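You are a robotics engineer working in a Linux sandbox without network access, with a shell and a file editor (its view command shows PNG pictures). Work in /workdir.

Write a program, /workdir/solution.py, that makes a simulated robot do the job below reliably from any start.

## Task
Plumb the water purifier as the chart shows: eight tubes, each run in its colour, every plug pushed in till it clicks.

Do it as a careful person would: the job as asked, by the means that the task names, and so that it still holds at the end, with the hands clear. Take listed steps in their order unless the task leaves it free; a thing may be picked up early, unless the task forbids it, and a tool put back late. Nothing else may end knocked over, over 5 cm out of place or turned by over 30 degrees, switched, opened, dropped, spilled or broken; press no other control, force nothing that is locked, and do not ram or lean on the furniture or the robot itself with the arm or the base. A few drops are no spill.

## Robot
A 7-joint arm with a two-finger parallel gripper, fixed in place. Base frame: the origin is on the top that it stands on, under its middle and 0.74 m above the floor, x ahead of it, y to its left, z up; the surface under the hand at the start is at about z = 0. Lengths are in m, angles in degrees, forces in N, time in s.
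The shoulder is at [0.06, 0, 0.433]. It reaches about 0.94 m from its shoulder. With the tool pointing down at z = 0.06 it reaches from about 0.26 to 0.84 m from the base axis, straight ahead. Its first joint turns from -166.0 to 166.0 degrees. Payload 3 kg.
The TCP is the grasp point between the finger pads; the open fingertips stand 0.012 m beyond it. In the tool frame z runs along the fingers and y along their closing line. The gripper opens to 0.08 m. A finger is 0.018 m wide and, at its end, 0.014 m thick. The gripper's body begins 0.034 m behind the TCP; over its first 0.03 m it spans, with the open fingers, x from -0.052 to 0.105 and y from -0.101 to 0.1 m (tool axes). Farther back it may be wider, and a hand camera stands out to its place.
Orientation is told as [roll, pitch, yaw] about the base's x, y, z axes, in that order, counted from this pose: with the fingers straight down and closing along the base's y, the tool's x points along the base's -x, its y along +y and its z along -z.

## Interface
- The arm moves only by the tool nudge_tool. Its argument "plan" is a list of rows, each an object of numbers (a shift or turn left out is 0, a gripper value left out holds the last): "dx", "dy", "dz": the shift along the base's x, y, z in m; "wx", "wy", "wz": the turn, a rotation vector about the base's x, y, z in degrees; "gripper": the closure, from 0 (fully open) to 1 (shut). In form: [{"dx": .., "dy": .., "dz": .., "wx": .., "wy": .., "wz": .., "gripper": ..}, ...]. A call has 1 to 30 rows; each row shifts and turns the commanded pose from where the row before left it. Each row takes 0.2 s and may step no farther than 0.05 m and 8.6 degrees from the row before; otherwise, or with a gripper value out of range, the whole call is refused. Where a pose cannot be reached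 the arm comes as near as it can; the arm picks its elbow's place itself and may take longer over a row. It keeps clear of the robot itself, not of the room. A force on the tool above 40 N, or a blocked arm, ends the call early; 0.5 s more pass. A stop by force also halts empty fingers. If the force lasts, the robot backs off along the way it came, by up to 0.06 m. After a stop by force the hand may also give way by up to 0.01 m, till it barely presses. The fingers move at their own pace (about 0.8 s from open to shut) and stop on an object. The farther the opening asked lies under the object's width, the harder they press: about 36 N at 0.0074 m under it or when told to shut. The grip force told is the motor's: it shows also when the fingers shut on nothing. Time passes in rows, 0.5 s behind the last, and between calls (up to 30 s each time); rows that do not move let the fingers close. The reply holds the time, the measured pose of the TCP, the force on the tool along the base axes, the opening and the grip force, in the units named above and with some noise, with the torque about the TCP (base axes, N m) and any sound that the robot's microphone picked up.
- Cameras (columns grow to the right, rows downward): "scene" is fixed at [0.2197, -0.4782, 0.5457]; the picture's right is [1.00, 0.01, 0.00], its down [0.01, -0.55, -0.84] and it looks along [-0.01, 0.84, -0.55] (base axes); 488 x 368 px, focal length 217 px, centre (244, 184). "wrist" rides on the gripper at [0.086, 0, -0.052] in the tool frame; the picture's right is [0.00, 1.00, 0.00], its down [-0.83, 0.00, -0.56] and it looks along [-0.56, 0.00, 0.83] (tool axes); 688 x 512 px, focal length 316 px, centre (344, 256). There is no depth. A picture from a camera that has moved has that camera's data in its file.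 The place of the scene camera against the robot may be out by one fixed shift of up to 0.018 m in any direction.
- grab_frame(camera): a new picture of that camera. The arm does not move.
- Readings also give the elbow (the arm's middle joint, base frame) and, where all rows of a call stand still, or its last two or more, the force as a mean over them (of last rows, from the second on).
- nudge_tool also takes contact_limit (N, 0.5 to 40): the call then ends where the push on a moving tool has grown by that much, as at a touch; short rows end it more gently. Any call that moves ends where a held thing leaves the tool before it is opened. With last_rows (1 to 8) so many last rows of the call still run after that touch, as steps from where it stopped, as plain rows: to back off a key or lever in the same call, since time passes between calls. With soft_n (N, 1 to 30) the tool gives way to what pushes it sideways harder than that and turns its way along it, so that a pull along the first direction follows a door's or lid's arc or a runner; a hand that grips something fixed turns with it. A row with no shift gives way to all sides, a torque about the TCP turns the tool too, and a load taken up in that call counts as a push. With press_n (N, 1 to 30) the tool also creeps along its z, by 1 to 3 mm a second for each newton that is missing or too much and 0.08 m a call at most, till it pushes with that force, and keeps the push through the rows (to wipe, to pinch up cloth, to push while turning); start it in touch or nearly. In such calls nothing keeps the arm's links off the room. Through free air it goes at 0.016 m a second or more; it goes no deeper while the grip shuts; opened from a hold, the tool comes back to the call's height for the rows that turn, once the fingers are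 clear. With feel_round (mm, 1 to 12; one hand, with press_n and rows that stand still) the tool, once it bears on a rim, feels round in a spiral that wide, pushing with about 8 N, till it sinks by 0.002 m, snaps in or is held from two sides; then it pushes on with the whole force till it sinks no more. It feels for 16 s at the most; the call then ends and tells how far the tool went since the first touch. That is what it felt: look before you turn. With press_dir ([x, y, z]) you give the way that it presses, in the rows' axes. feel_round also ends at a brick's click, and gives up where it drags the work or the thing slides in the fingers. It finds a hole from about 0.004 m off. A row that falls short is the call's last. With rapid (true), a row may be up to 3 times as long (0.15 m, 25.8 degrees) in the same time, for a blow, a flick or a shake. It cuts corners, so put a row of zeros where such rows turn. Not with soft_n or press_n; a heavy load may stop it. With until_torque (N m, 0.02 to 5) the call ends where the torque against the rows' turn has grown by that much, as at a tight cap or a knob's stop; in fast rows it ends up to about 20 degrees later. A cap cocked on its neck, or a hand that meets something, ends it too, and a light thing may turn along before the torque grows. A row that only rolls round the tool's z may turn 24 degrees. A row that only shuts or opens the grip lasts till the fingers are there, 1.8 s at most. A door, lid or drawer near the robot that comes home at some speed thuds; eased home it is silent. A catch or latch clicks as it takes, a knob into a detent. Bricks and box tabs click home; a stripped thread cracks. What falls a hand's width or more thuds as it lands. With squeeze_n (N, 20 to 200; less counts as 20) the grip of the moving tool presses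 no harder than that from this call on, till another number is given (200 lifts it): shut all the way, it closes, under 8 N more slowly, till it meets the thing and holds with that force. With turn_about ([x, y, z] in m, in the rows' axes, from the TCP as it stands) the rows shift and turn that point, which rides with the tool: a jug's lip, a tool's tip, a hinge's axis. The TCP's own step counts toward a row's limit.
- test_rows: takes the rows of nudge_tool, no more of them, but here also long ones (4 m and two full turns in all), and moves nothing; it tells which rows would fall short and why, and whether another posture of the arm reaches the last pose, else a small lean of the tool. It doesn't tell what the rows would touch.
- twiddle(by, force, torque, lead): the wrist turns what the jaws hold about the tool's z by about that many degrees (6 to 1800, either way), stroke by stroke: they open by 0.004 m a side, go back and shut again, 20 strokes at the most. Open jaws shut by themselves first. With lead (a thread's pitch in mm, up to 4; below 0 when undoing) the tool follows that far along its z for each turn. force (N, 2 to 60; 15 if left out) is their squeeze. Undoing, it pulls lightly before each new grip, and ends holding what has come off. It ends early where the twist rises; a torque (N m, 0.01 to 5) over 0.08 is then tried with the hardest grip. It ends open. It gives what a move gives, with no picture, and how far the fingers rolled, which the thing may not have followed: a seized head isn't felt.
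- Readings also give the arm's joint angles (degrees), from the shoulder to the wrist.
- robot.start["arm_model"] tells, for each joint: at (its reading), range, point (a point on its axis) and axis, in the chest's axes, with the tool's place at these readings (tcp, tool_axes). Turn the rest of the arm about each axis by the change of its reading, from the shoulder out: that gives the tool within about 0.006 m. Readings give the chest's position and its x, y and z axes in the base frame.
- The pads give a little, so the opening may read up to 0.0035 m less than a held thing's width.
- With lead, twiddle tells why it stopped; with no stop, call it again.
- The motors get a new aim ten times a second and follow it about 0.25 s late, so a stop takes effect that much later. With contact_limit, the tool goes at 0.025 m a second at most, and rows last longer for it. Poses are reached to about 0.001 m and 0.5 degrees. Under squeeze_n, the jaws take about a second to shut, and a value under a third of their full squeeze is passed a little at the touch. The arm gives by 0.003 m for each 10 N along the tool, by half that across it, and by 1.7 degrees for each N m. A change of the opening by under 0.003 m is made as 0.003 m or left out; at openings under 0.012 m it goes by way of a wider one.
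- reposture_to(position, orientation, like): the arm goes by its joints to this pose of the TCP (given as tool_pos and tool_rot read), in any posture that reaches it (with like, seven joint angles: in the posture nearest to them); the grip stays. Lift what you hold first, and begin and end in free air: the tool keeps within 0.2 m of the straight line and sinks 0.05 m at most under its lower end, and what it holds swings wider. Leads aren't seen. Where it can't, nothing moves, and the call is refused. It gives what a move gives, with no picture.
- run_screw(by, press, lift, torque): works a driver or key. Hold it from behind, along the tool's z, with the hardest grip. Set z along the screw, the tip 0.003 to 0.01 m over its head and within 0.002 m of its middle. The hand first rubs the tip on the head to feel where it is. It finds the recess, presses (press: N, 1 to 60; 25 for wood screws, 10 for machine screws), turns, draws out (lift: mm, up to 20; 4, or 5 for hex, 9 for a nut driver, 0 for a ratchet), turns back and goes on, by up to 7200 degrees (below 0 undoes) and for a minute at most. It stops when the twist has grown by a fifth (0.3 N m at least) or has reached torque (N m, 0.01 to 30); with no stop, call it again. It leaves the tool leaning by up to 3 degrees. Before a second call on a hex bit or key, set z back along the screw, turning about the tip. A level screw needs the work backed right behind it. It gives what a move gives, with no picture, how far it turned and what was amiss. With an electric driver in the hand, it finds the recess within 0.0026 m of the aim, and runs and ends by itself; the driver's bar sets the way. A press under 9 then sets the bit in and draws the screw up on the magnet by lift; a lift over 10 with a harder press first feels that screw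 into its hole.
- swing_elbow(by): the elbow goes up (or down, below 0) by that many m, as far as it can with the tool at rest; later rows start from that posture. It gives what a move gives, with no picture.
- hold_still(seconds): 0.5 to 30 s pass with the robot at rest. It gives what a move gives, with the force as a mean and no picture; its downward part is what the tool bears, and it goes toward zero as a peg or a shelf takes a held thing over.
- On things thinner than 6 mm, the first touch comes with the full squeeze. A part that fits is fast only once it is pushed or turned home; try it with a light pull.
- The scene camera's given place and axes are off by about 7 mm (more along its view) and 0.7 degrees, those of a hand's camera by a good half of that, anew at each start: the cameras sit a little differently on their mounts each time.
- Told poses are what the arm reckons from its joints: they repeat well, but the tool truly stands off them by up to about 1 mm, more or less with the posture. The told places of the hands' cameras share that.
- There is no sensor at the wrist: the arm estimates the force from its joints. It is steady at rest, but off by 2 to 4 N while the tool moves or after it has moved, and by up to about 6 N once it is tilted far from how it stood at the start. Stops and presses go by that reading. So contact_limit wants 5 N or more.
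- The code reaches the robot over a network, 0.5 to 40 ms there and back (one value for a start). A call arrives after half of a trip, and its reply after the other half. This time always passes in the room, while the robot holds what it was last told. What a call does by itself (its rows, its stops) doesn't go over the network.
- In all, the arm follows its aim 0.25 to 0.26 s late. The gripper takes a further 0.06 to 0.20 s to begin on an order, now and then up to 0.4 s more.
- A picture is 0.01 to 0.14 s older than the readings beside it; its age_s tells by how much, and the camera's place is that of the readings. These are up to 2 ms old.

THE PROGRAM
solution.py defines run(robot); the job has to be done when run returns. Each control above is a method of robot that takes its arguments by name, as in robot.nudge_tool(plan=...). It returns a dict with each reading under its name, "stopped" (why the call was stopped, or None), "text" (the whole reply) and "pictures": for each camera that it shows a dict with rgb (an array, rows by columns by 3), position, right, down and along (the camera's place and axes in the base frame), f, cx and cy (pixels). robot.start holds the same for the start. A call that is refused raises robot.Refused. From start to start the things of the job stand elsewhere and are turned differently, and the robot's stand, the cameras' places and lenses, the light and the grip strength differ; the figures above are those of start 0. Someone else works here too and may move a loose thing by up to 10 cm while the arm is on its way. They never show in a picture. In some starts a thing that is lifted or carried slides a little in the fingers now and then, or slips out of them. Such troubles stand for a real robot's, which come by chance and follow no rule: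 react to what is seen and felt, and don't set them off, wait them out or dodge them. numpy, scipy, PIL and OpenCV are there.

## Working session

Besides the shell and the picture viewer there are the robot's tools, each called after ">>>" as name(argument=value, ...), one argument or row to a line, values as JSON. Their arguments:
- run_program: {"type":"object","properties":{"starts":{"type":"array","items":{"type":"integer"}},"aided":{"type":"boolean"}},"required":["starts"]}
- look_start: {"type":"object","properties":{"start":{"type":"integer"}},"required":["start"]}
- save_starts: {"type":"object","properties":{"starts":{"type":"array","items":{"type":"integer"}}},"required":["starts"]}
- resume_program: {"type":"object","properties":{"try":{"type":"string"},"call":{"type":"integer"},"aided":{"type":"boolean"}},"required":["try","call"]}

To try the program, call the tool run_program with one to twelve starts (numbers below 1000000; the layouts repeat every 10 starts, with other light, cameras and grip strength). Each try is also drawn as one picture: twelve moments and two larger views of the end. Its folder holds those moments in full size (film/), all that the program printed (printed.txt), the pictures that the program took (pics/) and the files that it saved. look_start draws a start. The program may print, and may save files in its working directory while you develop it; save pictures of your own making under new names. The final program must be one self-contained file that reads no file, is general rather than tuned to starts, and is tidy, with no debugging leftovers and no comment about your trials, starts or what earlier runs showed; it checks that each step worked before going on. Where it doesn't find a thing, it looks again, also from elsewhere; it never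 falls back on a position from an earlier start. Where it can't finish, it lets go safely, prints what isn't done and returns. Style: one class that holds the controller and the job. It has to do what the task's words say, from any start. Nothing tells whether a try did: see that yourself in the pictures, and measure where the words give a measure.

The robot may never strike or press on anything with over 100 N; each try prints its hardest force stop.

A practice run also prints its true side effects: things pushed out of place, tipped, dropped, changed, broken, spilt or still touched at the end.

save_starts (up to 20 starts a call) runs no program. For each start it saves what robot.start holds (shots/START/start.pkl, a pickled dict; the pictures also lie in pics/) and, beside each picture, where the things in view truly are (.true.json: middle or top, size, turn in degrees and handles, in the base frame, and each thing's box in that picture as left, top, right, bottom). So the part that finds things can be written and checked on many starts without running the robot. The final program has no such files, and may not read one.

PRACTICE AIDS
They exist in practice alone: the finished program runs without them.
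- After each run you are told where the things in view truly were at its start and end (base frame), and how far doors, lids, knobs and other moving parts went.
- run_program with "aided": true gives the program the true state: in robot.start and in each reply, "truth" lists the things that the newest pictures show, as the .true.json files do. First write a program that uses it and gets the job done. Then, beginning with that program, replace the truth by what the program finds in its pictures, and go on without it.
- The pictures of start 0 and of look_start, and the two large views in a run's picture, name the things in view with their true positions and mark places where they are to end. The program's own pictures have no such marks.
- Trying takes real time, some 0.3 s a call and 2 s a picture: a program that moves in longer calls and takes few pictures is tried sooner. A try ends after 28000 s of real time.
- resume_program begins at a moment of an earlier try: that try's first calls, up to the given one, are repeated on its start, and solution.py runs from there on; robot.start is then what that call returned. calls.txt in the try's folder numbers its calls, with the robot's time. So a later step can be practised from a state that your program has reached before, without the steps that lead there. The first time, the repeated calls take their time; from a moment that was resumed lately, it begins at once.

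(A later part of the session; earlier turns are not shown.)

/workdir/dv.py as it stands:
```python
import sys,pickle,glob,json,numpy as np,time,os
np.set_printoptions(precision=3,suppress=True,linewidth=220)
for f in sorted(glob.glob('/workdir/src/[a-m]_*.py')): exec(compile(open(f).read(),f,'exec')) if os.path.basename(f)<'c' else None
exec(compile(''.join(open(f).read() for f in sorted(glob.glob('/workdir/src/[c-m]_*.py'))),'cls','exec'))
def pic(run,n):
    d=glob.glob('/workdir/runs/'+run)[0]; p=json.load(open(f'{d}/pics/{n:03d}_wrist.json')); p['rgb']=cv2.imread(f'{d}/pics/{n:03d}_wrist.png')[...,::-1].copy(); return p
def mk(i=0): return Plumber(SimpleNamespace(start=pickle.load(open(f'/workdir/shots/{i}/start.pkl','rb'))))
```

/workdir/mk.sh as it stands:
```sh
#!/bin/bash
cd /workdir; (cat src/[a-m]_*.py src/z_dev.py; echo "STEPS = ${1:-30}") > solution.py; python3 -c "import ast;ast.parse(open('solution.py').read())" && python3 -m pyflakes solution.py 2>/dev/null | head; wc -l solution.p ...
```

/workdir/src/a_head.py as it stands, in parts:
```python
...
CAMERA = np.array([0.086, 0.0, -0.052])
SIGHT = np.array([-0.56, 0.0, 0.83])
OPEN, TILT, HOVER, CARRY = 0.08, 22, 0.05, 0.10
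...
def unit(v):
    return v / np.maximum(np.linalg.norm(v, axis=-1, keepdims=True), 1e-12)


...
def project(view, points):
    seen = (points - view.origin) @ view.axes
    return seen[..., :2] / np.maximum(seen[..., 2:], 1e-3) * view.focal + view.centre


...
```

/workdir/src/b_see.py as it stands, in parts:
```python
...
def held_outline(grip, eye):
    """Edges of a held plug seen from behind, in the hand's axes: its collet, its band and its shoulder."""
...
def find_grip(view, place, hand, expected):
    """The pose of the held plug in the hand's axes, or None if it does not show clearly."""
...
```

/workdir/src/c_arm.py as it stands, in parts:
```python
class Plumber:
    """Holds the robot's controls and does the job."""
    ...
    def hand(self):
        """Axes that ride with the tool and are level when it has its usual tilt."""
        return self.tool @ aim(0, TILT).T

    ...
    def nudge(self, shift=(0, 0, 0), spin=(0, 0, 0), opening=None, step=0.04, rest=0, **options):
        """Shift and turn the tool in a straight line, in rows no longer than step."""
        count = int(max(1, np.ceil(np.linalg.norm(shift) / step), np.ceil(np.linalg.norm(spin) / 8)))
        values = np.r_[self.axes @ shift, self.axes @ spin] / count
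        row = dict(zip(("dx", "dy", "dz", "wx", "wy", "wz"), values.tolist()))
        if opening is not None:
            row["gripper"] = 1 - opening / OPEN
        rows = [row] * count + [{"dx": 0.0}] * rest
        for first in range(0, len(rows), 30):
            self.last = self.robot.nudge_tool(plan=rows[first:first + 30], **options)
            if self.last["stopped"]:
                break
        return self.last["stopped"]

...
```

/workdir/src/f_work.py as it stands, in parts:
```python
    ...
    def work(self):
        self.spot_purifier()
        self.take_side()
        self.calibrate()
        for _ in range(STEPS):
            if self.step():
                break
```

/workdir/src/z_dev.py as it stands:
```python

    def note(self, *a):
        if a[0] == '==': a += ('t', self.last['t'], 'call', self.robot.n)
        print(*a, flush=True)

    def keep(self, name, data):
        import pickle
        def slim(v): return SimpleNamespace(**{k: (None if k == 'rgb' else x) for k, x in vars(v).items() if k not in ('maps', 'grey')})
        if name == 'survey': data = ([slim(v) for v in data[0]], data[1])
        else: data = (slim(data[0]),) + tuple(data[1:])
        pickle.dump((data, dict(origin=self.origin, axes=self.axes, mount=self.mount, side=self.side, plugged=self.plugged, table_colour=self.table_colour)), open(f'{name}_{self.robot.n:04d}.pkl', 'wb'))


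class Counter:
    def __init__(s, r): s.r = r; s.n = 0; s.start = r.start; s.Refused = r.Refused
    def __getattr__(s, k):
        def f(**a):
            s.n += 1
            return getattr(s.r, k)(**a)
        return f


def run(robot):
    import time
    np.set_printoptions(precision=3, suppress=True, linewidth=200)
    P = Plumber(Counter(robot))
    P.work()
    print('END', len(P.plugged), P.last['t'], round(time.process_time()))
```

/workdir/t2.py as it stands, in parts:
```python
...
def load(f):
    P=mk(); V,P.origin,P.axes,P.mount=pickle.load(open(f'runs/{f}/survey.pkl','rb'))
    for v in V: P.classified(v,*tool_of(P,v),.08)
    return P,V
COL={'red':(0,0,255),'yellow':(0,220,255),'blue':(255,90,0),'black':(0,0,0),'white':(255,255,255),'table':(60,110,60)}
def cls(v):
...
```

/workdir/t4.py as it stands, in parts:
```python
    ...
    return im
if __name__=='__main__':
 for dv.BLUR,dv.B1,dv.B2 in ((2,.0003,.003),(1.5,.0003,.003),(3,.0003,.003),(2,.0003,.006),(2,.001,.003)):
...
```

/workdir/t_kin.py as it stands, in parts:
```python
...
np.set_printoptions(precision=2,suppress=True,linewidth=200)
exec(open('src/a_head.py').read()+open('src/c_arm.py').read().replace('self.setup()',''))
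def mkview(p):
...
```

>>> run_program(
  starts=[29,21,25,20],
)

```text
start 29: the program crashed; ended at 247 s after 190 calls; force stops 0; side effects: none; picture: runs/017_start29/film.png
truly, at the start (base frame, m): red tube middle [0.227, 0.272, 0.004]; yellow tube middle [0.235, 0.516, 0.004]; yellow tube middle [0.218, 0.162, 0.004]; yellow tube middle [0.233, -0.023, 0.004]; stem plug middle [0.355, -0.019, 0.008], turned -100.0 degrees; stem plug middle [0.347, -0.066, 0.008], turned -100.0 degrees; black tube middle [0.23, 0.072, 0.004]; stem plug middle [0.352, 0.09, 0.008], turned -93.0 degrees; stem plug middle [0.349, 0.042, 0.008], turned -93.0 degrees; blue tube middle [0.229, 0.398, 0.004]; blue tube middle [0.132, -0.183, 0.004]; stem plug middle [0.254, -0.182, 0.008], turned -101.0 degrees; stem plug middle [0.245, -0.229, 0.008], turned -100.0 degrees; blue tube middle [0.218, -0.147, 0.004]; stem plug middle [0.317, -0.121, 0.008], turned -59.0 degrees; stem plug middle [0.341, -0.162, 0.008], turned -59.0 degrees
truly, at the end (base frame, m): red tube middle [0.208, 0.165, 0.004]; yellow tube middle [0.184, 0.385, 0.004]; stem plug middle [0.311, 0.419, 0.008], turned -90.0 degrees; stem plug middle [0.287, 0.299, 0.008], turned -118.0 degrees; yellow tube middle [0.214, 0.119, 0.004]; yellow tube middle [0.234, -0.019, 0.004]; stem plug middle [0.355, -0.019, 0.008], turned -100.0 degrees; stem plug middle [0.35, -0.046, 0.008], turned -93.0 degrees; black tube middle [0.229, 0.066, 0.004]; stem plug middle [0.349, 0.042, 0.008], turned -91.0 degrees; blue tube middle [0.229, 0.021, 0.009]; stem plug middle [0.368, -0.07, 0.008], turned -107.0 degrees; blue tube middle [0.132, -0.183, 0.004]; stem plug middle [0.254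, -0.182, 0.008], turned -101.0 degrees; stem plug middle [0.245, -0.229, 0.008], turned -100.0 degrees; blue tube middle [0.218, -0.146, 0.004]
== blue -> 13 found 16 cert 42 like 0.96 t 61.2 call 59
relook [-0.05   0.268  0.009  1.81   1.812] [-0.152 -0.061 -1.088  0.923  0.066] 0.9
grasp 0.0 0.031 skew 0 tilt 22
down [ 0.203 -0.197  0.09 ] None
sight [-1.744 -0.146  0.086] 16 25 [12.718 -0.935 -7.462 -0.639  2.336] 9 4 21 exp [17.82   0.    -7.948  0.     1.978]
TROUBLE the plug does not show in the hand
== yellow -> 5 found 16 cert 39 like 0.96 t 140.6 call 110
relook [-0.048  0.369  0.009 -5.374  1.182] [-0.335 -0.847 -0.35  -0.984  3.33 ] 0.83
grasp 0.0 0.031 skew 0 tilt 22
down [-0.518  0.008  0.49 ] None
sight [-1.423 -0.328  0.095] 16 27 [20.961 -1.123 -8.451 -0.296  3.285] 10 6 20 exp [18.616  0.    -7.603  0.     4.513]
TROUBLE the plug does not show in the hand
== yellow -> 1 found 16 cert 42 like 0.95 t 204.5 call 156
relook [-0.122  0.249  0.008 32.291  2.21 ] [-0.15   0.366 -0.087  0.353 -0.415] 0.94
grasp 0.0 0.031 skew 0 tilt 22
down [-0.706 -0.043 -0.11 ] None
sight [-0.954 -0.226  0.179] 13 25 [18.546 -0.984 -7.896 -1.126  2.947] 10 8 21 exp [18.613  0.    -7.638  0.     1.794]
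TROUBLE the plug does not show in the hand
Traceback (most recent call last):
  File "solution.py", line 1331, in run
    P.work()
    ~~~~~~^^
  File "solution.py", line 1303, in work
    if self.step():
       ~~~~~~~~~^^
  File "solution.py", line 1281, in step
    plug, port = self.choose(plugs)
                 ~~~~~~~~~~~^^^^^^^
  File "solution.py", line 1021, in choose
    raise Trouble("no loose plug is in sight")
<run_path>.Trouble: no loose plug is in sight

start 21: the program ran to its end; ended at 333 s after 272 calls; force stops 0; side effects: none; picture: runs/017_start21/film.png
truly, at the start (base frame, m): red tube middle [0.232, 0.42, 0.004]; stem plug middle [0.33, 0.487, 0.008], turned -67.0 degrees; stem plug middle [0.344, 0.466, 0.008], turned -59.0 degrees; yellow tube middle [0.199, 0.514, 0.011]; stem plug middle [0.221, 0.629, 0.008], turned 176.0 degrees; stem plug middle [0.263, 0.614, 0.016], turned 141.0 degrees; yellow tube middle [0.183, 0.346, 0.006]; stem plug middle [0.286, 0.405, 0.008], turned 124.0 degrees; stem plug middle [0.3, 0.324, 0.01], turned 76.0 degrees; yellow tube middle [0.133, 0.214, 0.004]; stem plug middle [0.248, 0.253, 0.008], turned -82.0 degrees; stem plug middle [0.255, 0.211, 0.008], turned -82.0 degrees; black tube middle [0.195, 0.268, 0.005]; stem plug middle [0.317, 0.289, 0.008], turned -96.0 degrees; stem plug middle [0.312, 0.241, 0.008], turned -95.0 degrees; blue tube middle [0.165, 0.589, 0.006]
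truly, at the end (base frame, m): red tube middle [0.232, 0.42, 0.004]; stem plug middle [0.33, 0.487, 0.008], turned -67.0 degrees; stem plug middle [0.344, 0.466, 0.008], turned -59.0 degrees; yellow tube middle [0.199, 0.514, 0.011]; stem plug middle [0.221, 0.629, 0.008], turned 176.0 degrees; stem plug middle [0.263, 0.614, 0.016], turned 141.0 degrees; yellow tube middle [0.183, 0.346, 0.006]; stem plug middle [0.286, 0.405, 0.008], turned 124.0 degrees; stem plug middle [0.3, 0.324, 0.01], turned 76.0 degrees; yellow tube middle [0.134, 0.214, 0.004]; stem plug middle [0.252, 0.244, 0.008], turned -86.0 degrees; stem plug middle [0.255, 0.211, 0.008], turned -82.0 degrees; black tube middle [0.233, 0.209, 0.01]; stem plug middle [0.321, 0.308, 0.008], turned -61.0 degrees; stem plug middle [0.364, 0.201, 0.008], turned -84.0 degrees; blue tube middle [0.165, 0.589, 0.006]
0.0 0.031 skew 0 tilt 22
down [-0.52  -0.587 -0.547] None
sight [-0.615  0.155 -0.286] 17 29 [24.694  0.156 -9.436  0.075  4.457] 23 0 21 exp [18.703  0.    -8.384  0.     0.897]
sight [-0.531 -0.202 -0.223] 17 26 [25.295 -0.184 -9.61  -0.091  4.415] 24 0 20 exp [24.694  0.156 -9.436  0.075  4.457]
enter 0 0 8.9 [-2.2  0.2 -1.5]
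push False 16.0 [-2.7 -0.4 -3.1] stopped in row 15: the force on the tool changed by as much as was asked; the commanded pose now lies on the row's line, as far along as the tool got
push False 14.2 [-1.3  1.8 -1. ] stopped in row 11: the force on the tool changed by as much as was asked; the commanded pose now lies on the row's line, as far along as the tool got
push True 15.3 [-2.5  0.9 -2. ] stopped in row 12: the force on the tool changed by as much as was asked; the commanded pose now lies on the row's line, as far along as the tool got
== blue -> 15 found 16 cert 40 like 0.99 t 193.4 call 165
relook [ -0.082  -0.354   0.008 312.855  -1.393] [-0.222 -0.585 -0.179  0.702  1.954] 0.97
grasp 0.0 0.031 skew 0 tilt 22
down [ 0.066 -0.393 -0.147] None
sight [-0.214  0.11  -0.161] 15 17 [25.271 -0.027 -9.466  0.129  4.199] 26 0 21 exp [17.7    0.    -7.912  0.     0.26 ]
sight [-0.079  0.099 -0.328] 17 15 [25.482  0.054 -9.552  0.049  4.152] 24 0 21 exp [25.271 -0.027 -9.466  0.129  4.199]
enter 0 0 8.9 [-1.7 -0.7 -2.5]
push False 16.1 [-3.  -0.2 -2. ] stopped in row 16: the force on the tool changed by as much as was asked; the commanded pose now lies on the row's line, as far along as the tool got
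push True 17.6 [-21.7   5.2  -0.3] None
== black -> 10 found 16 cert 29 like 0.94 t 273.3 call 228
relook [-0.088 -0.069  0.008 -5.66   1.354] [-0.132 -0.395 -0.243  0.401 -0.92 ] 0.89
grasp 0.25 0.031 skew 0 tilt 19
down [-0.777  0.137  0.774] None
sight [-0.52  -0.316 -0.189] 17 28 [24.28  -0.083 -7.885  0.342  9.299] 22 0 19 exp [19.229  0.    -7.669  0.     3.534]
sight [-0.3    0.117 -0.425] 17 22 [23.275  0.635 -6.555  0.027 12.47 ] 19 7 4 exp [24.28  -0.083 -7.885  0.342  9.299]
sight [-0.733  0.16  -0.762] 17 22 [28.819  0.569 -6.534 -0.029 16.873] 19 9 6 exp [23.275  0.635 -6.555  0.027 12.47 ]
enter 0 0 8.2 [-1.3 -0.1 -1.4]
push False 10.0 [-4.5  0.3 -3.2] stopped in row 9: the force on the tool changed by as much as was asked; the commanded pose now lies on the row's line, as far along as the tool got
push False 23.1 [-12.1   1.3  -2.1] None
push False 23.4 [-14.    0.2  -2.4] None
TROUBLE the plug did not click
END 2 333.5 26

start 25: the program crashed; ended at 47 s after 45 calls; force stops 0; side effects: none; picture: runs/017_start25/film.png
truly, at the start (base frame, m): red tube middle [0.257, -0.044, 0.004]; stem plug middle [0.356, 0.027, 0.008], turned -66.0 degrees; stem plug middle [0.369, -0.002, 0.008], turned -57.0 degrees; yellow tube middle [0.205, 0.084, 0.004]; stem plug middle [0.248, 0.199, 0.008], turned -32.0 degrees; yellow tube middle [0.345, -0.022, 0.005]; stem plug middle [0.455, 0.033, 0.007], turned -75.0 degrees; stem plug middle [0.467, -0.014, 0.007], turned -74.0 degrees; yellow tube middle [0.445, -0.241, 0.004]; stem plug middle [0.533, -0.155, 0.008], turned -57.0 degrees; stem plug middle [0.559, -0.196, 0.008], turned -57.0 degrees; black tube middle [0.503, -0.178, 0.01]; stem plug middle [0.53, -0.06, 0.008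], turned -29.0 degrees; stem plug middle [0.572, -0.083, 0.008], turned -28.0 degrees; blue tube middle [0.307, 0.004, 0.012]; stem plug middle [0.336, 0.121, 0.008], turned -25.0 degrees
truly, at the end (base frame, m): red tube middle [0.257, -0.044, 0.004]; stem plug middle [0.356, 0.027, 0.008], turned -66.0 degrees; stem plug middle [0.369, -0.002, 0.008], turned -57.0 degrees; yellow tube middle [0.205, 0.084, 0.004]; stem plug middle [0.248, 0.199, 0.008], turned -32.0 degrees; stem plug middle [0.289, 0.173, 0.008], turned -32.0 degrees; yellow tube middle [0.345, -0.022, 0.005]; stem plug middle [0.455, 0.033, 0.007], turned -75.0 degrees; stem plug middle [0.467, -0.014, 0.007], turned -74.0 degrees; yellow tube middle [0.445, -0.241, 0.004]; stem plug middle [0.533, -0.155, 0.008], turned -57.0 degrees; black tube middle [0.503, -0.178, 0.01]; blue tube middle [0.307, 0.004, 0.012]; stem plug middle [0.336, 0.121, 0.008], turned -25.0 degrees; stem plug middle [0.379, 0.101, 0.008], turned -26.0 degrees; blue tube middle [0.639, -0.408, 0.006]
== blue -> 13 found 16 cert 39 like 0.94 t 41.2 call 42
TROUBLE a move fell short
Traceback (most recent call last):
  File "solution.py", line 1286, in step
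    grip = self.pick(views, plugs, plug) if sure and self.misfortune(plug, kind) < 2 else None
           ~~~~~~~~~^^^^^^^^^^^^^^^^^^^^
  File "solution.py", line 1133, in pick
    self.follow(steps)
    ~~~~~~~~~~~^^^^^^^
  File "solution.py", line 771, in follow
    self.swing_to(*steps[count - 1][:3])
    ~~~~~~~~~~~~~^^^^^^^^^^^^^^^^^^^^^^^
  File "solution.py", line 797, in swing_to
    raise Trouble("a move fell short")
<run_path>.Trouble: a move fell short

During handling of the above exception, another exception occurred:

Traceback (most recent call last):
  File "solution.py", line 1331, in run
    P.work()
    ~~~~~~^^
  File "solution.py", line 1303, in work
    if self.step():
       ~~~~~~~~~^^
  File "solution.py", line 1295, in step
    self.let_go()
    ~~~~~~~~~~~^^
  File "solution.py", line 1179, in let_go
    self.set_fingers(max(self.last["grip_width"], 0.026))
    ~~~~~~~~~~~~~~~~^^^^^^^^^^^^^^^^^^^^^^^^^^^^^^^^^^^^^
  File "solution.py", line 729, in set_fingers
    self.nudge(opening=opening)
    ~~~~~~~~~~^^^^^^^^^^^^^^^^^
  File "solution.py", line 712, in nudge
    self.last = self.robot.nudge_tool(plan=rows[first:first + 30], **options)
                ~~~~~~~~~~~~~~~~~~~~~^^^^^^^^^^^^^^^^^^^^^^^^^^^^^^^^^^^^^^^^
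  File "solution.py", line 1323, in f
    return getattr(s.r, k)(**a)
           ~~~~~~~~~~~~~~~^^^^^
Refused: -0.0012499999999999734 is not a number from 0 to 1

start 20: the program ran to its end; ended at 399 s after 311 calls; force stops 0; side effects: none; picture: runs/017_start20/film.png
truly, at the start (base frame, m): red tube middle [0.541, 0.308, 0.004]; stem plug middle [0.6, 0.201, 0.008], turned -163.0 degrees; stem plug middle [0.554, 0.187, 0.008], turned -163.0 degrees; yellow tube middle [0.618, 0.4, 0.004]; stem plug middle [0.726, 0.342, 0.008], turned -129.0 degrees; stem plug middle [0.696, 0.305, 0.008], turned -129.0 degrees; yellow tube middle [0.499, 0.189, 0.004]; stem plug middle [0.581, 0.098, 0.008], turned -149.0 degrees; stem plug middle [0.54, 0.073, 0.008], turned -149.0 degrees; yellow tube middle [0.371, 0.117, 0.007]; stem plug middle [0.413, 0.004, 0.008], turned -171.0 degrees; stem plug middle [0.364, -0.007, 0.007], turned -173.0 degrees; black tube middle [0.392, 0.144, 0.005]; stem plug middle [0.486, 0.065, 0.007], turned -140.0 degrees; stem plug middle [0.457, 0.042, 0.008], turned -136.0 degrees; blue tube middle [0.688, 0.357, 0.012]
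truly, at the end (base frame, m): red tube middle [0.511, 0.292, 0.004]; stem plug middle [0.553, 0.177, 0.008], turned -168.0 degrees; stem plug middle [0.537, 0.178, 0.008], turned -156.0 degrees; yellow tube middle [0.577, 0.355, 0.004]; stem plug middle [0.727, 0.336, 0.008], turned -111.0 degrees; stem plug middle [0.561, 0.207, 0.008], turned -172.0 degrees; yellow tube middle [0.496, 0.186, 0.004]; stem plug middle [0.577, 0.093, 0.008], turned -146.0 degrees; stem plug middle [0.548, 0.078, 0.008], turned -143.0 degrees; yellow tube middle [0.541, 0.14, 0.024]; stem plug middle [0.687, 0.131, 0.04], turned -134.0 degrees; stem plug middle [0.552, -0.005, 0.04], turned -136.0 degrees; black tube middle [0.432, 0.156, 0.007]; stem plug middle [0.52, 0.08, 0.03], turned -121.0 degrees; blue tube middle [0.324, 0.079, 0.008]; stem plug middle [0.469, 0.187, 0.014], turned -62.0 degrees
3    1.648] 10 16 21 exp [17.85   0.    -7.841  0.     0.595]
TROUBLE the plug does not show in the hand
== yellow -> 4 found 16 cert 38 like 0.98 t 144.7 call 115
relook [ -0.114  -0.128   0.009 321.98    3.072] [-0.21  -0.088 -0.625  1.203 -3.273] 0.96
grasp 0.42 0.023 skew 0 tilt 22
down [-0.389 -0.446  0.546] None
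sight [-0.174  0.103  0.012] 16 29 [19.956 -0.34  -9.124  0.044  2.004] 20 0 21 exp [18.153  0.    -8.698  0.    -0.201]
enter 0 0 1.8 [-0.6  0.3 -0.1]
enter 0 1.2 7.0 [-4.6 -3.6 -1.3]
push False 12.5 [-3.  -1.  -4.7] stopped in row 14: the force on the tool changed by as much as was asked; the commanded pose now lies on the row's line, as far along as the tool got
push True 16.5 [ 2.6  0.8 -2.2] stopped in row 11: the force on the tool changed by as much as was asked; the commanded pose now lies on the row's line, as far along as the tool got
== yellow -> 8 found 16 cert 38 like 0.99 t 222.4 call 172
relook [ -0.129  -0.09    0.008 294.138   1.857] [-0.237 -0.012 -0.204  0.947 -0.955] 0.98
grasp 0.0 0.031 skew 0 tilt 22
down [0.151 0.44  0.167] None
sight [ 0.178 -0.015 -0.143] 16 31 [21.162 -0.299 -8.279  0.046  1.866] 7 14 21 exp [18.408  0.    -8.036  0.     1.002]
TROUBLE the plug does not show in the hand
== yellow -> 8 found 16 cert 23 like 0.99 t 278.5 call 219
relook [ -0.102  -0.046   0.008 309.189  -3.494] [-0.374 -0.537  0.151 -0.225  0.418] 0.94
grasp 0.38 0.023 skew 0 tilt 22
down [-0.448  0.794  0.512] None
sight [ 0.143 -0.017  0.07 ] 17 23 [18.313 -0.627 -9.184 -0.214 -1.931] 22 0 21 exp [18.878  0.    -9.217  0.    -3.075]
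enter 0 0 0.2 [-0.7  0.4  0.8]
enter 0 1.2 5.0 [ 1.6  0.8 -3.4]
push True 15.0 [-1.2  1.2 -1.1] stopped in row 21: the force on the tool changed by as much as was asked; the commanded pose now lies on the row's line, as far along as the tool got
== blue -> 12 found 15 cert 40 like 0.99 t 340.3 call 270
relook [-0.051 -0.322  0.008 10.93   1.333] [ 0.139  0.449 -0.241 -0.283 -0.18 ] 0.98
grasp 0.0 0.031 skew 0 tilt 22
down [-0.046  0.464 -0.18 ] None
sight [ 0.044 -0.038  0.009] 16 27 [19.157 -0.246 -7.681 -0.015  2.677] 25 1 19 exp [17.976  0.    -7.386  0.     1.253]
enter 0 0 1.0 [-0.8  1.  -1.6]
enter 0 1.2 2.4 [-1.   0.6 -2.5]
enter 0 -1.2 0.5 [-1.3  0.3 -2.3]
enter 1.2 0 1.2 [-1.  -1.8 -0.9]
enter -1.2 0 1.8 [-0.2 -1.3 -1. ]
sight [ 0.39  -0.105 -0.108] 17 28 [22.463 -0.688 -7.943 -0.118  2.576] 8 13 19 exp [19.157 -0.246 -7.681 -0.015  2.677]
TROUBLE the plug does not show in the hand
END 2 399.3 24
```

```bash
cd /workdir; python3 - <<'E'
s=open('src/z_dev.py').read()
s=s.replace("        print(*a, flush=True)","        print(*a, file=LOG, flush=True)").replace("class Counter:","LOG = open('log.txt', 'w')\n\n\nclass Counter:")
s=s.replace("    P.work()\n","    try: P.work()\n    except Exception:\n        import traceback; traceback.print_exc(file=LOG); LOG.flush(); print('CRASH')\n")
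s=s.replace("            return getattr(s.r, k)(**a)","""            try: r = getattr(s.r, k)(**a)
            except s.Refused as e:
                print('refused', s.n, k, e, file=LOG, flush=True); raise
            if 'tool_pos' in r: print(s.n, k, {x: (len(y), y[0]) if x == 'plan' else y for x, y in a.items()}, '=>', [l for l in r['text'].split('\\n') if not l.startswith(('chest', 'elbow', 'wrist_t'))], file=TR, flush=True)
            else: s.pics[tuple(r['pictures'][a['camera']]['position'])] = s.n
            return r""").replace("s.Refused = r.Refused","s.Refused = r.Refused; s.pics = {}").replace("LOG = open('log.txt', 'w')","LOG, TR = open('log.txt', 'w'), open('trace.txt', 'w')")
s=s.replace("def slim(v): return SimpleNamespace(","def slim(v): return SimpleNamespace(n=self.robot.pics[tuple(v.told_origin)], ")
open('src/z_dev.py','w').write(s)
s=open('src/c_arm.py').read()
s=s.replace('row["gripper"] = 1 - opening / OPEN','row["gripper"] = max(0.0, 1 - opening / OPEN)')
open('src/c_arm.py','w').write(s)
E
cat >> dv.py <<'E'
Plumber.note=lambda s,*a:print(*a)
def rd(f):
    d=os.path.dirname(f); data,st=pickle.load(open(f,'rb')); P=mk(int(d.split('start')[-1])%10); P.__dict__.update(st); n=int(f[-8:-4])
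    fs=[x for x in sorted(glob.glob(d+'/pics/*_wrist.png'),key=lambda x:int(x.split('/')[-1].split('_')[0])) if int(x.split('/')[-1].split('_')[0])<=n]
    V=data[0] if isinstance(data[0],list) else [data[0]]
    for v,x in zip(V,fs[-len(V):]):
        v.rgb=cv2.imread(x)[...,::-1].copy(); v.grey=cv2.cvtColor(v.rgb,cv2.COLOR_RGB2GRAY).astype(np.float32)
    return P,data
def tool_of(P,v):
    R=v.told_axes@np.c_[Y,unit(np.array([-.83,0,-.56])),unit(SIGHT)].T
    return (v.told_origin-R@CAMERA-P.origin)@P.axes, P.axes.T@R
def tile(ims,c,f='v/a.png'):
    ims=list(ims)
    while len(ims)%c: ims.append(ims[0]*0)
    cv2.imwrite('/workdir/'+f,np.vstack([np.hstack(ims[i:i+c]) for i in range(0,len(ims),c)]))
E
cat > t5.py <<'E'
from dv import *
def show(f,K=3.4):
    P,(v,place,hand,grip,port)=rd(f)
    r=find_grip(v,place,hand,grip); g=r[0]
    x0,y0,w=344-55,285,110
    im=v.rgb[y0:y0+130,x0:x0+w,::-1].astype(float); im=(im*min(2.5,230/np.percentile(im,97))).clip(0,255).astype(np.uint8)
    im=cv2.resize(im,None,fx=K,fy=K,interpolation=cv2.INTER_CUBIC)
    pts=held_outline(g,(v.origin-place)@hand)[0]
    for u in (project(v,place+pts@hand.T)-[x0,y0]+.5)*K-.5: cv2.circle(im,tuple(u.round().astype(int).tolist()),1,(0,255,0),-1)
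    im=np.ascontiguousarray(im[::-1,::-1]); cv2.putText(im,f'{f.split("start")[1][:2]}/{f[-7:-4]} {(g*[1e3,1e3,1e3,1,1]).round(1)}',(2,430),0,.45,(255,0,255),1); return im
if __name__=='__main__': tile([show(f) for f in sorted(glob.glob('runs/017*/sight*.pkl'))[:15]],5)
E
python3 t5.py; tail -5 runs/017_start25/calls.txt
```

```text
39 40.0 s reposture_to
40 40.0 s grab_frame
41 41.2 s reposture_to
42 41.3 s grab_frame
43 47.1 s nudge_tool
```

View /workdir/v/a.png

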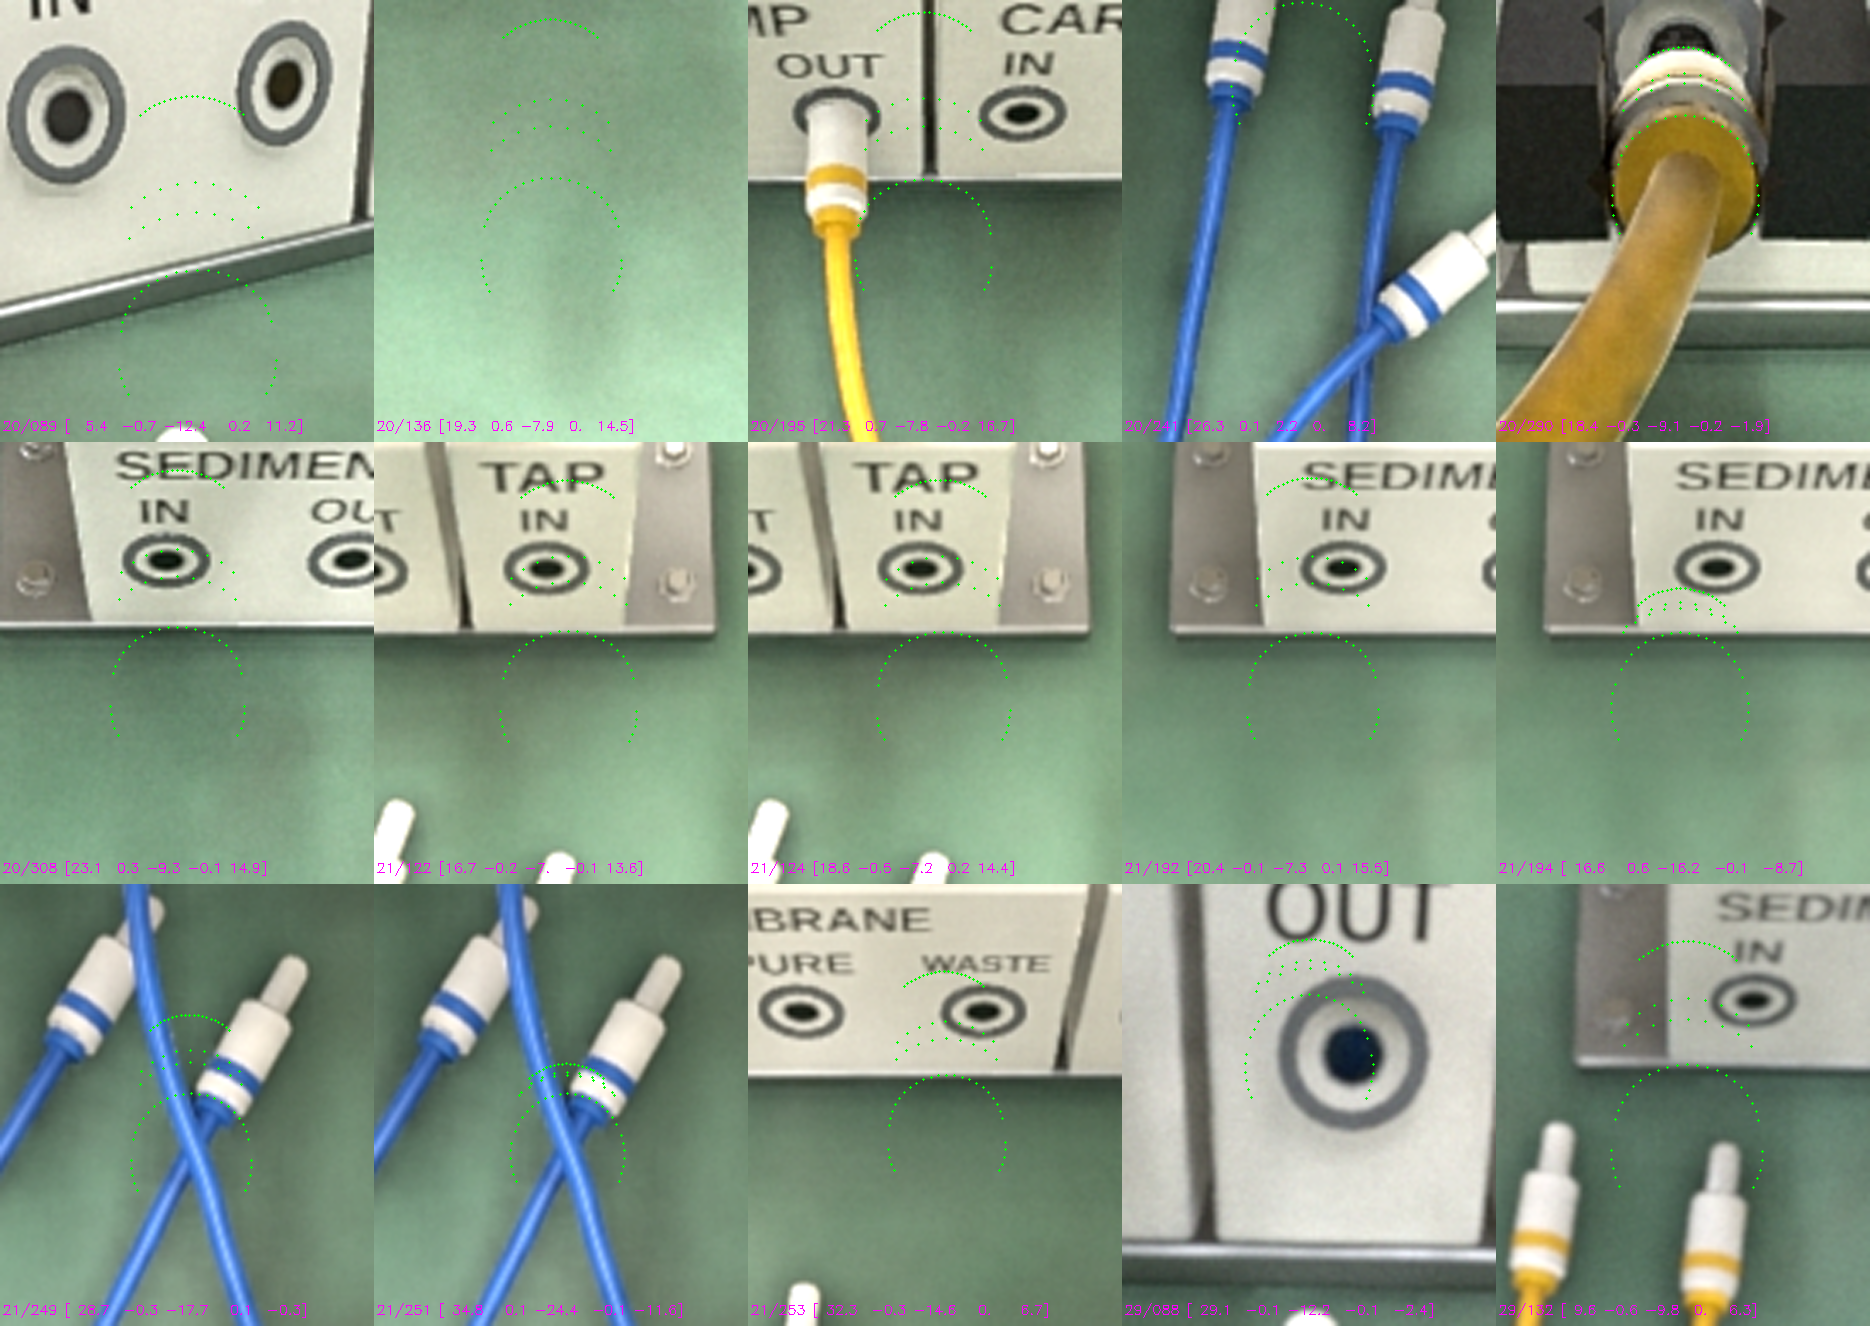

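```bash
cd /workdir; ls runs/017_start20/pics/*.png | xargs -n1 basename | tr '\n' ' '; grep -c grab runs/017_start20/calls.txt; ls runs/017_start20/*.pkl | xargs -n1 basename| tr '\n' ' '; df -h . | tail -1; du -sh runs
```

```text
000_scene.png 000_wrist.png 003_wrist.png 007_wrist.png 010_wrist.png 014_wrist.png 017_wrist.png 027_wrist.png 029_wrist.png 033_wrist.png 036_wrist.png 041_wrist.png 046_wrist.png 049_wrist.png 057_wrist.png 061_wrist.png 064_wrist.png 066_wrist.png 068_wrist.png 070_wrist.png 073_wrist.png 080_wrist.png 108_wrist.png 125_wrist.png 127_wrist.png 129_wrist.png 131_wrist.png 133_wrist.png 136_wrist.png 138_wrist.png 145_wrist.png 163_wrist.png 189_wrist.png 191_wrist.png 194_wrist.png 196_wrist.png 198_wrist.png 200_wrist.png 202_wrist.png 208_wrist.png 227_wrist.png 239_wrist.png 241_wrist.png 243_wrist.png 246_wrist.png 248_wrist.png 250_wrist.png 253_wrist.png 260_wrist.png 277_wrist.png 294_wrist.png 296_wrist.png 298_wrist.png 300_wrist.png 302_wrist.png 304_wrist.png 308_wrist.png 315_wrist.png 329_wrist.png 348_wrist.png 58
sight_0089.pkl sight_0136.pkl sight_0195.pkl sight_0241.pkl sight_0290.pkl sight_0308.pkl survey_0062.pkl survey_0115.pkl survey_0172.pkl survey_0219.pkl survey_0270.pkl /dev/vda        252G  1.9G   80G   3% /
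501M	runs
```

```bash
cd /workdir; python3 - <<'E'
s=open('dv.py').read()
s=s.replace("""    fs=[x for x in sorted(glob.glob(d+'/pics/*_wrist.png'),key=lambda x:int(x.split('/')[-1].split('_')[0])) if int(x.split('/')[-1].split('_')[0])<=n]
""","""    fs=glob.glob(d+'/pics/*_wrist.json'); pos=np.array([json.load(open(x))['position'] for x in fs]); num=np.array([int(x.split('/')[-1].split('_')[0]) for x in fs])
""").replace("    for v,x in zip(V,fs[-len(V):]):\n","    for v in V:\n        x=fs[(np.linalg.norm(pos-v.told_origin,axis=1)+1e-9*abs(num-n*1.13)).argmin()][:-4]+'png'\n")
open('dv.py','w').write(s)
E
python3 t5.py; sed -n 75,92p runs/017_start20/calls.txt | tr '\n' ';'; head -c 400 runs/017_start20/calls.txt; tail -1 runs/017_start20/calls.txt
```

```text
75 86.7 s nudge_tool;76 89.8 s nudge_tool;77 90.8 s reposture_to;78 93.9 s nudge_tool;79 97.2 s nudge_tool;80 98.3 s reposture_to;81 101.4 s nudge_tool;82 104.5 s nudge_tool;83 107.7 s nudge_tool;84 110.8 s nudge_tool;85 112.2 s reposture_to;86 115.1 s nudge_tool;87 116.6 s nudge_tool;88 117.3 s nudge_tool;89 117.3 s grab_frame;90 120.3 s nudge_tool;91 121.6 s nudge_tool;92 122.6 s nudge_tool;1 1.2 s nudge_tool
2 2.6 s nudge_tool
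3 2.6 s grab_frame
4 3.4 s nudge_tool
5 5.2 s nudge_tool
6 5.2 s grab_frame
7 6.0 s nudge_tool
8 9.0 s nudge_tool
9 9.0 s grab_frame
10 9.8 s nudge_tool
11 12.4 s nudge_tool
12 12.4 s grab_frame
13 13.2 s nudge_tool
14 16.1 s nudge_tool
15 16.2 s grab_frame
16 18.3 s nudge_tool
17 20.0 s reposture_to
18 21.6 s reposture_to
19 22.8 s reposture_to
20 23.9 s repo311 399.3 s nudge_tool
```

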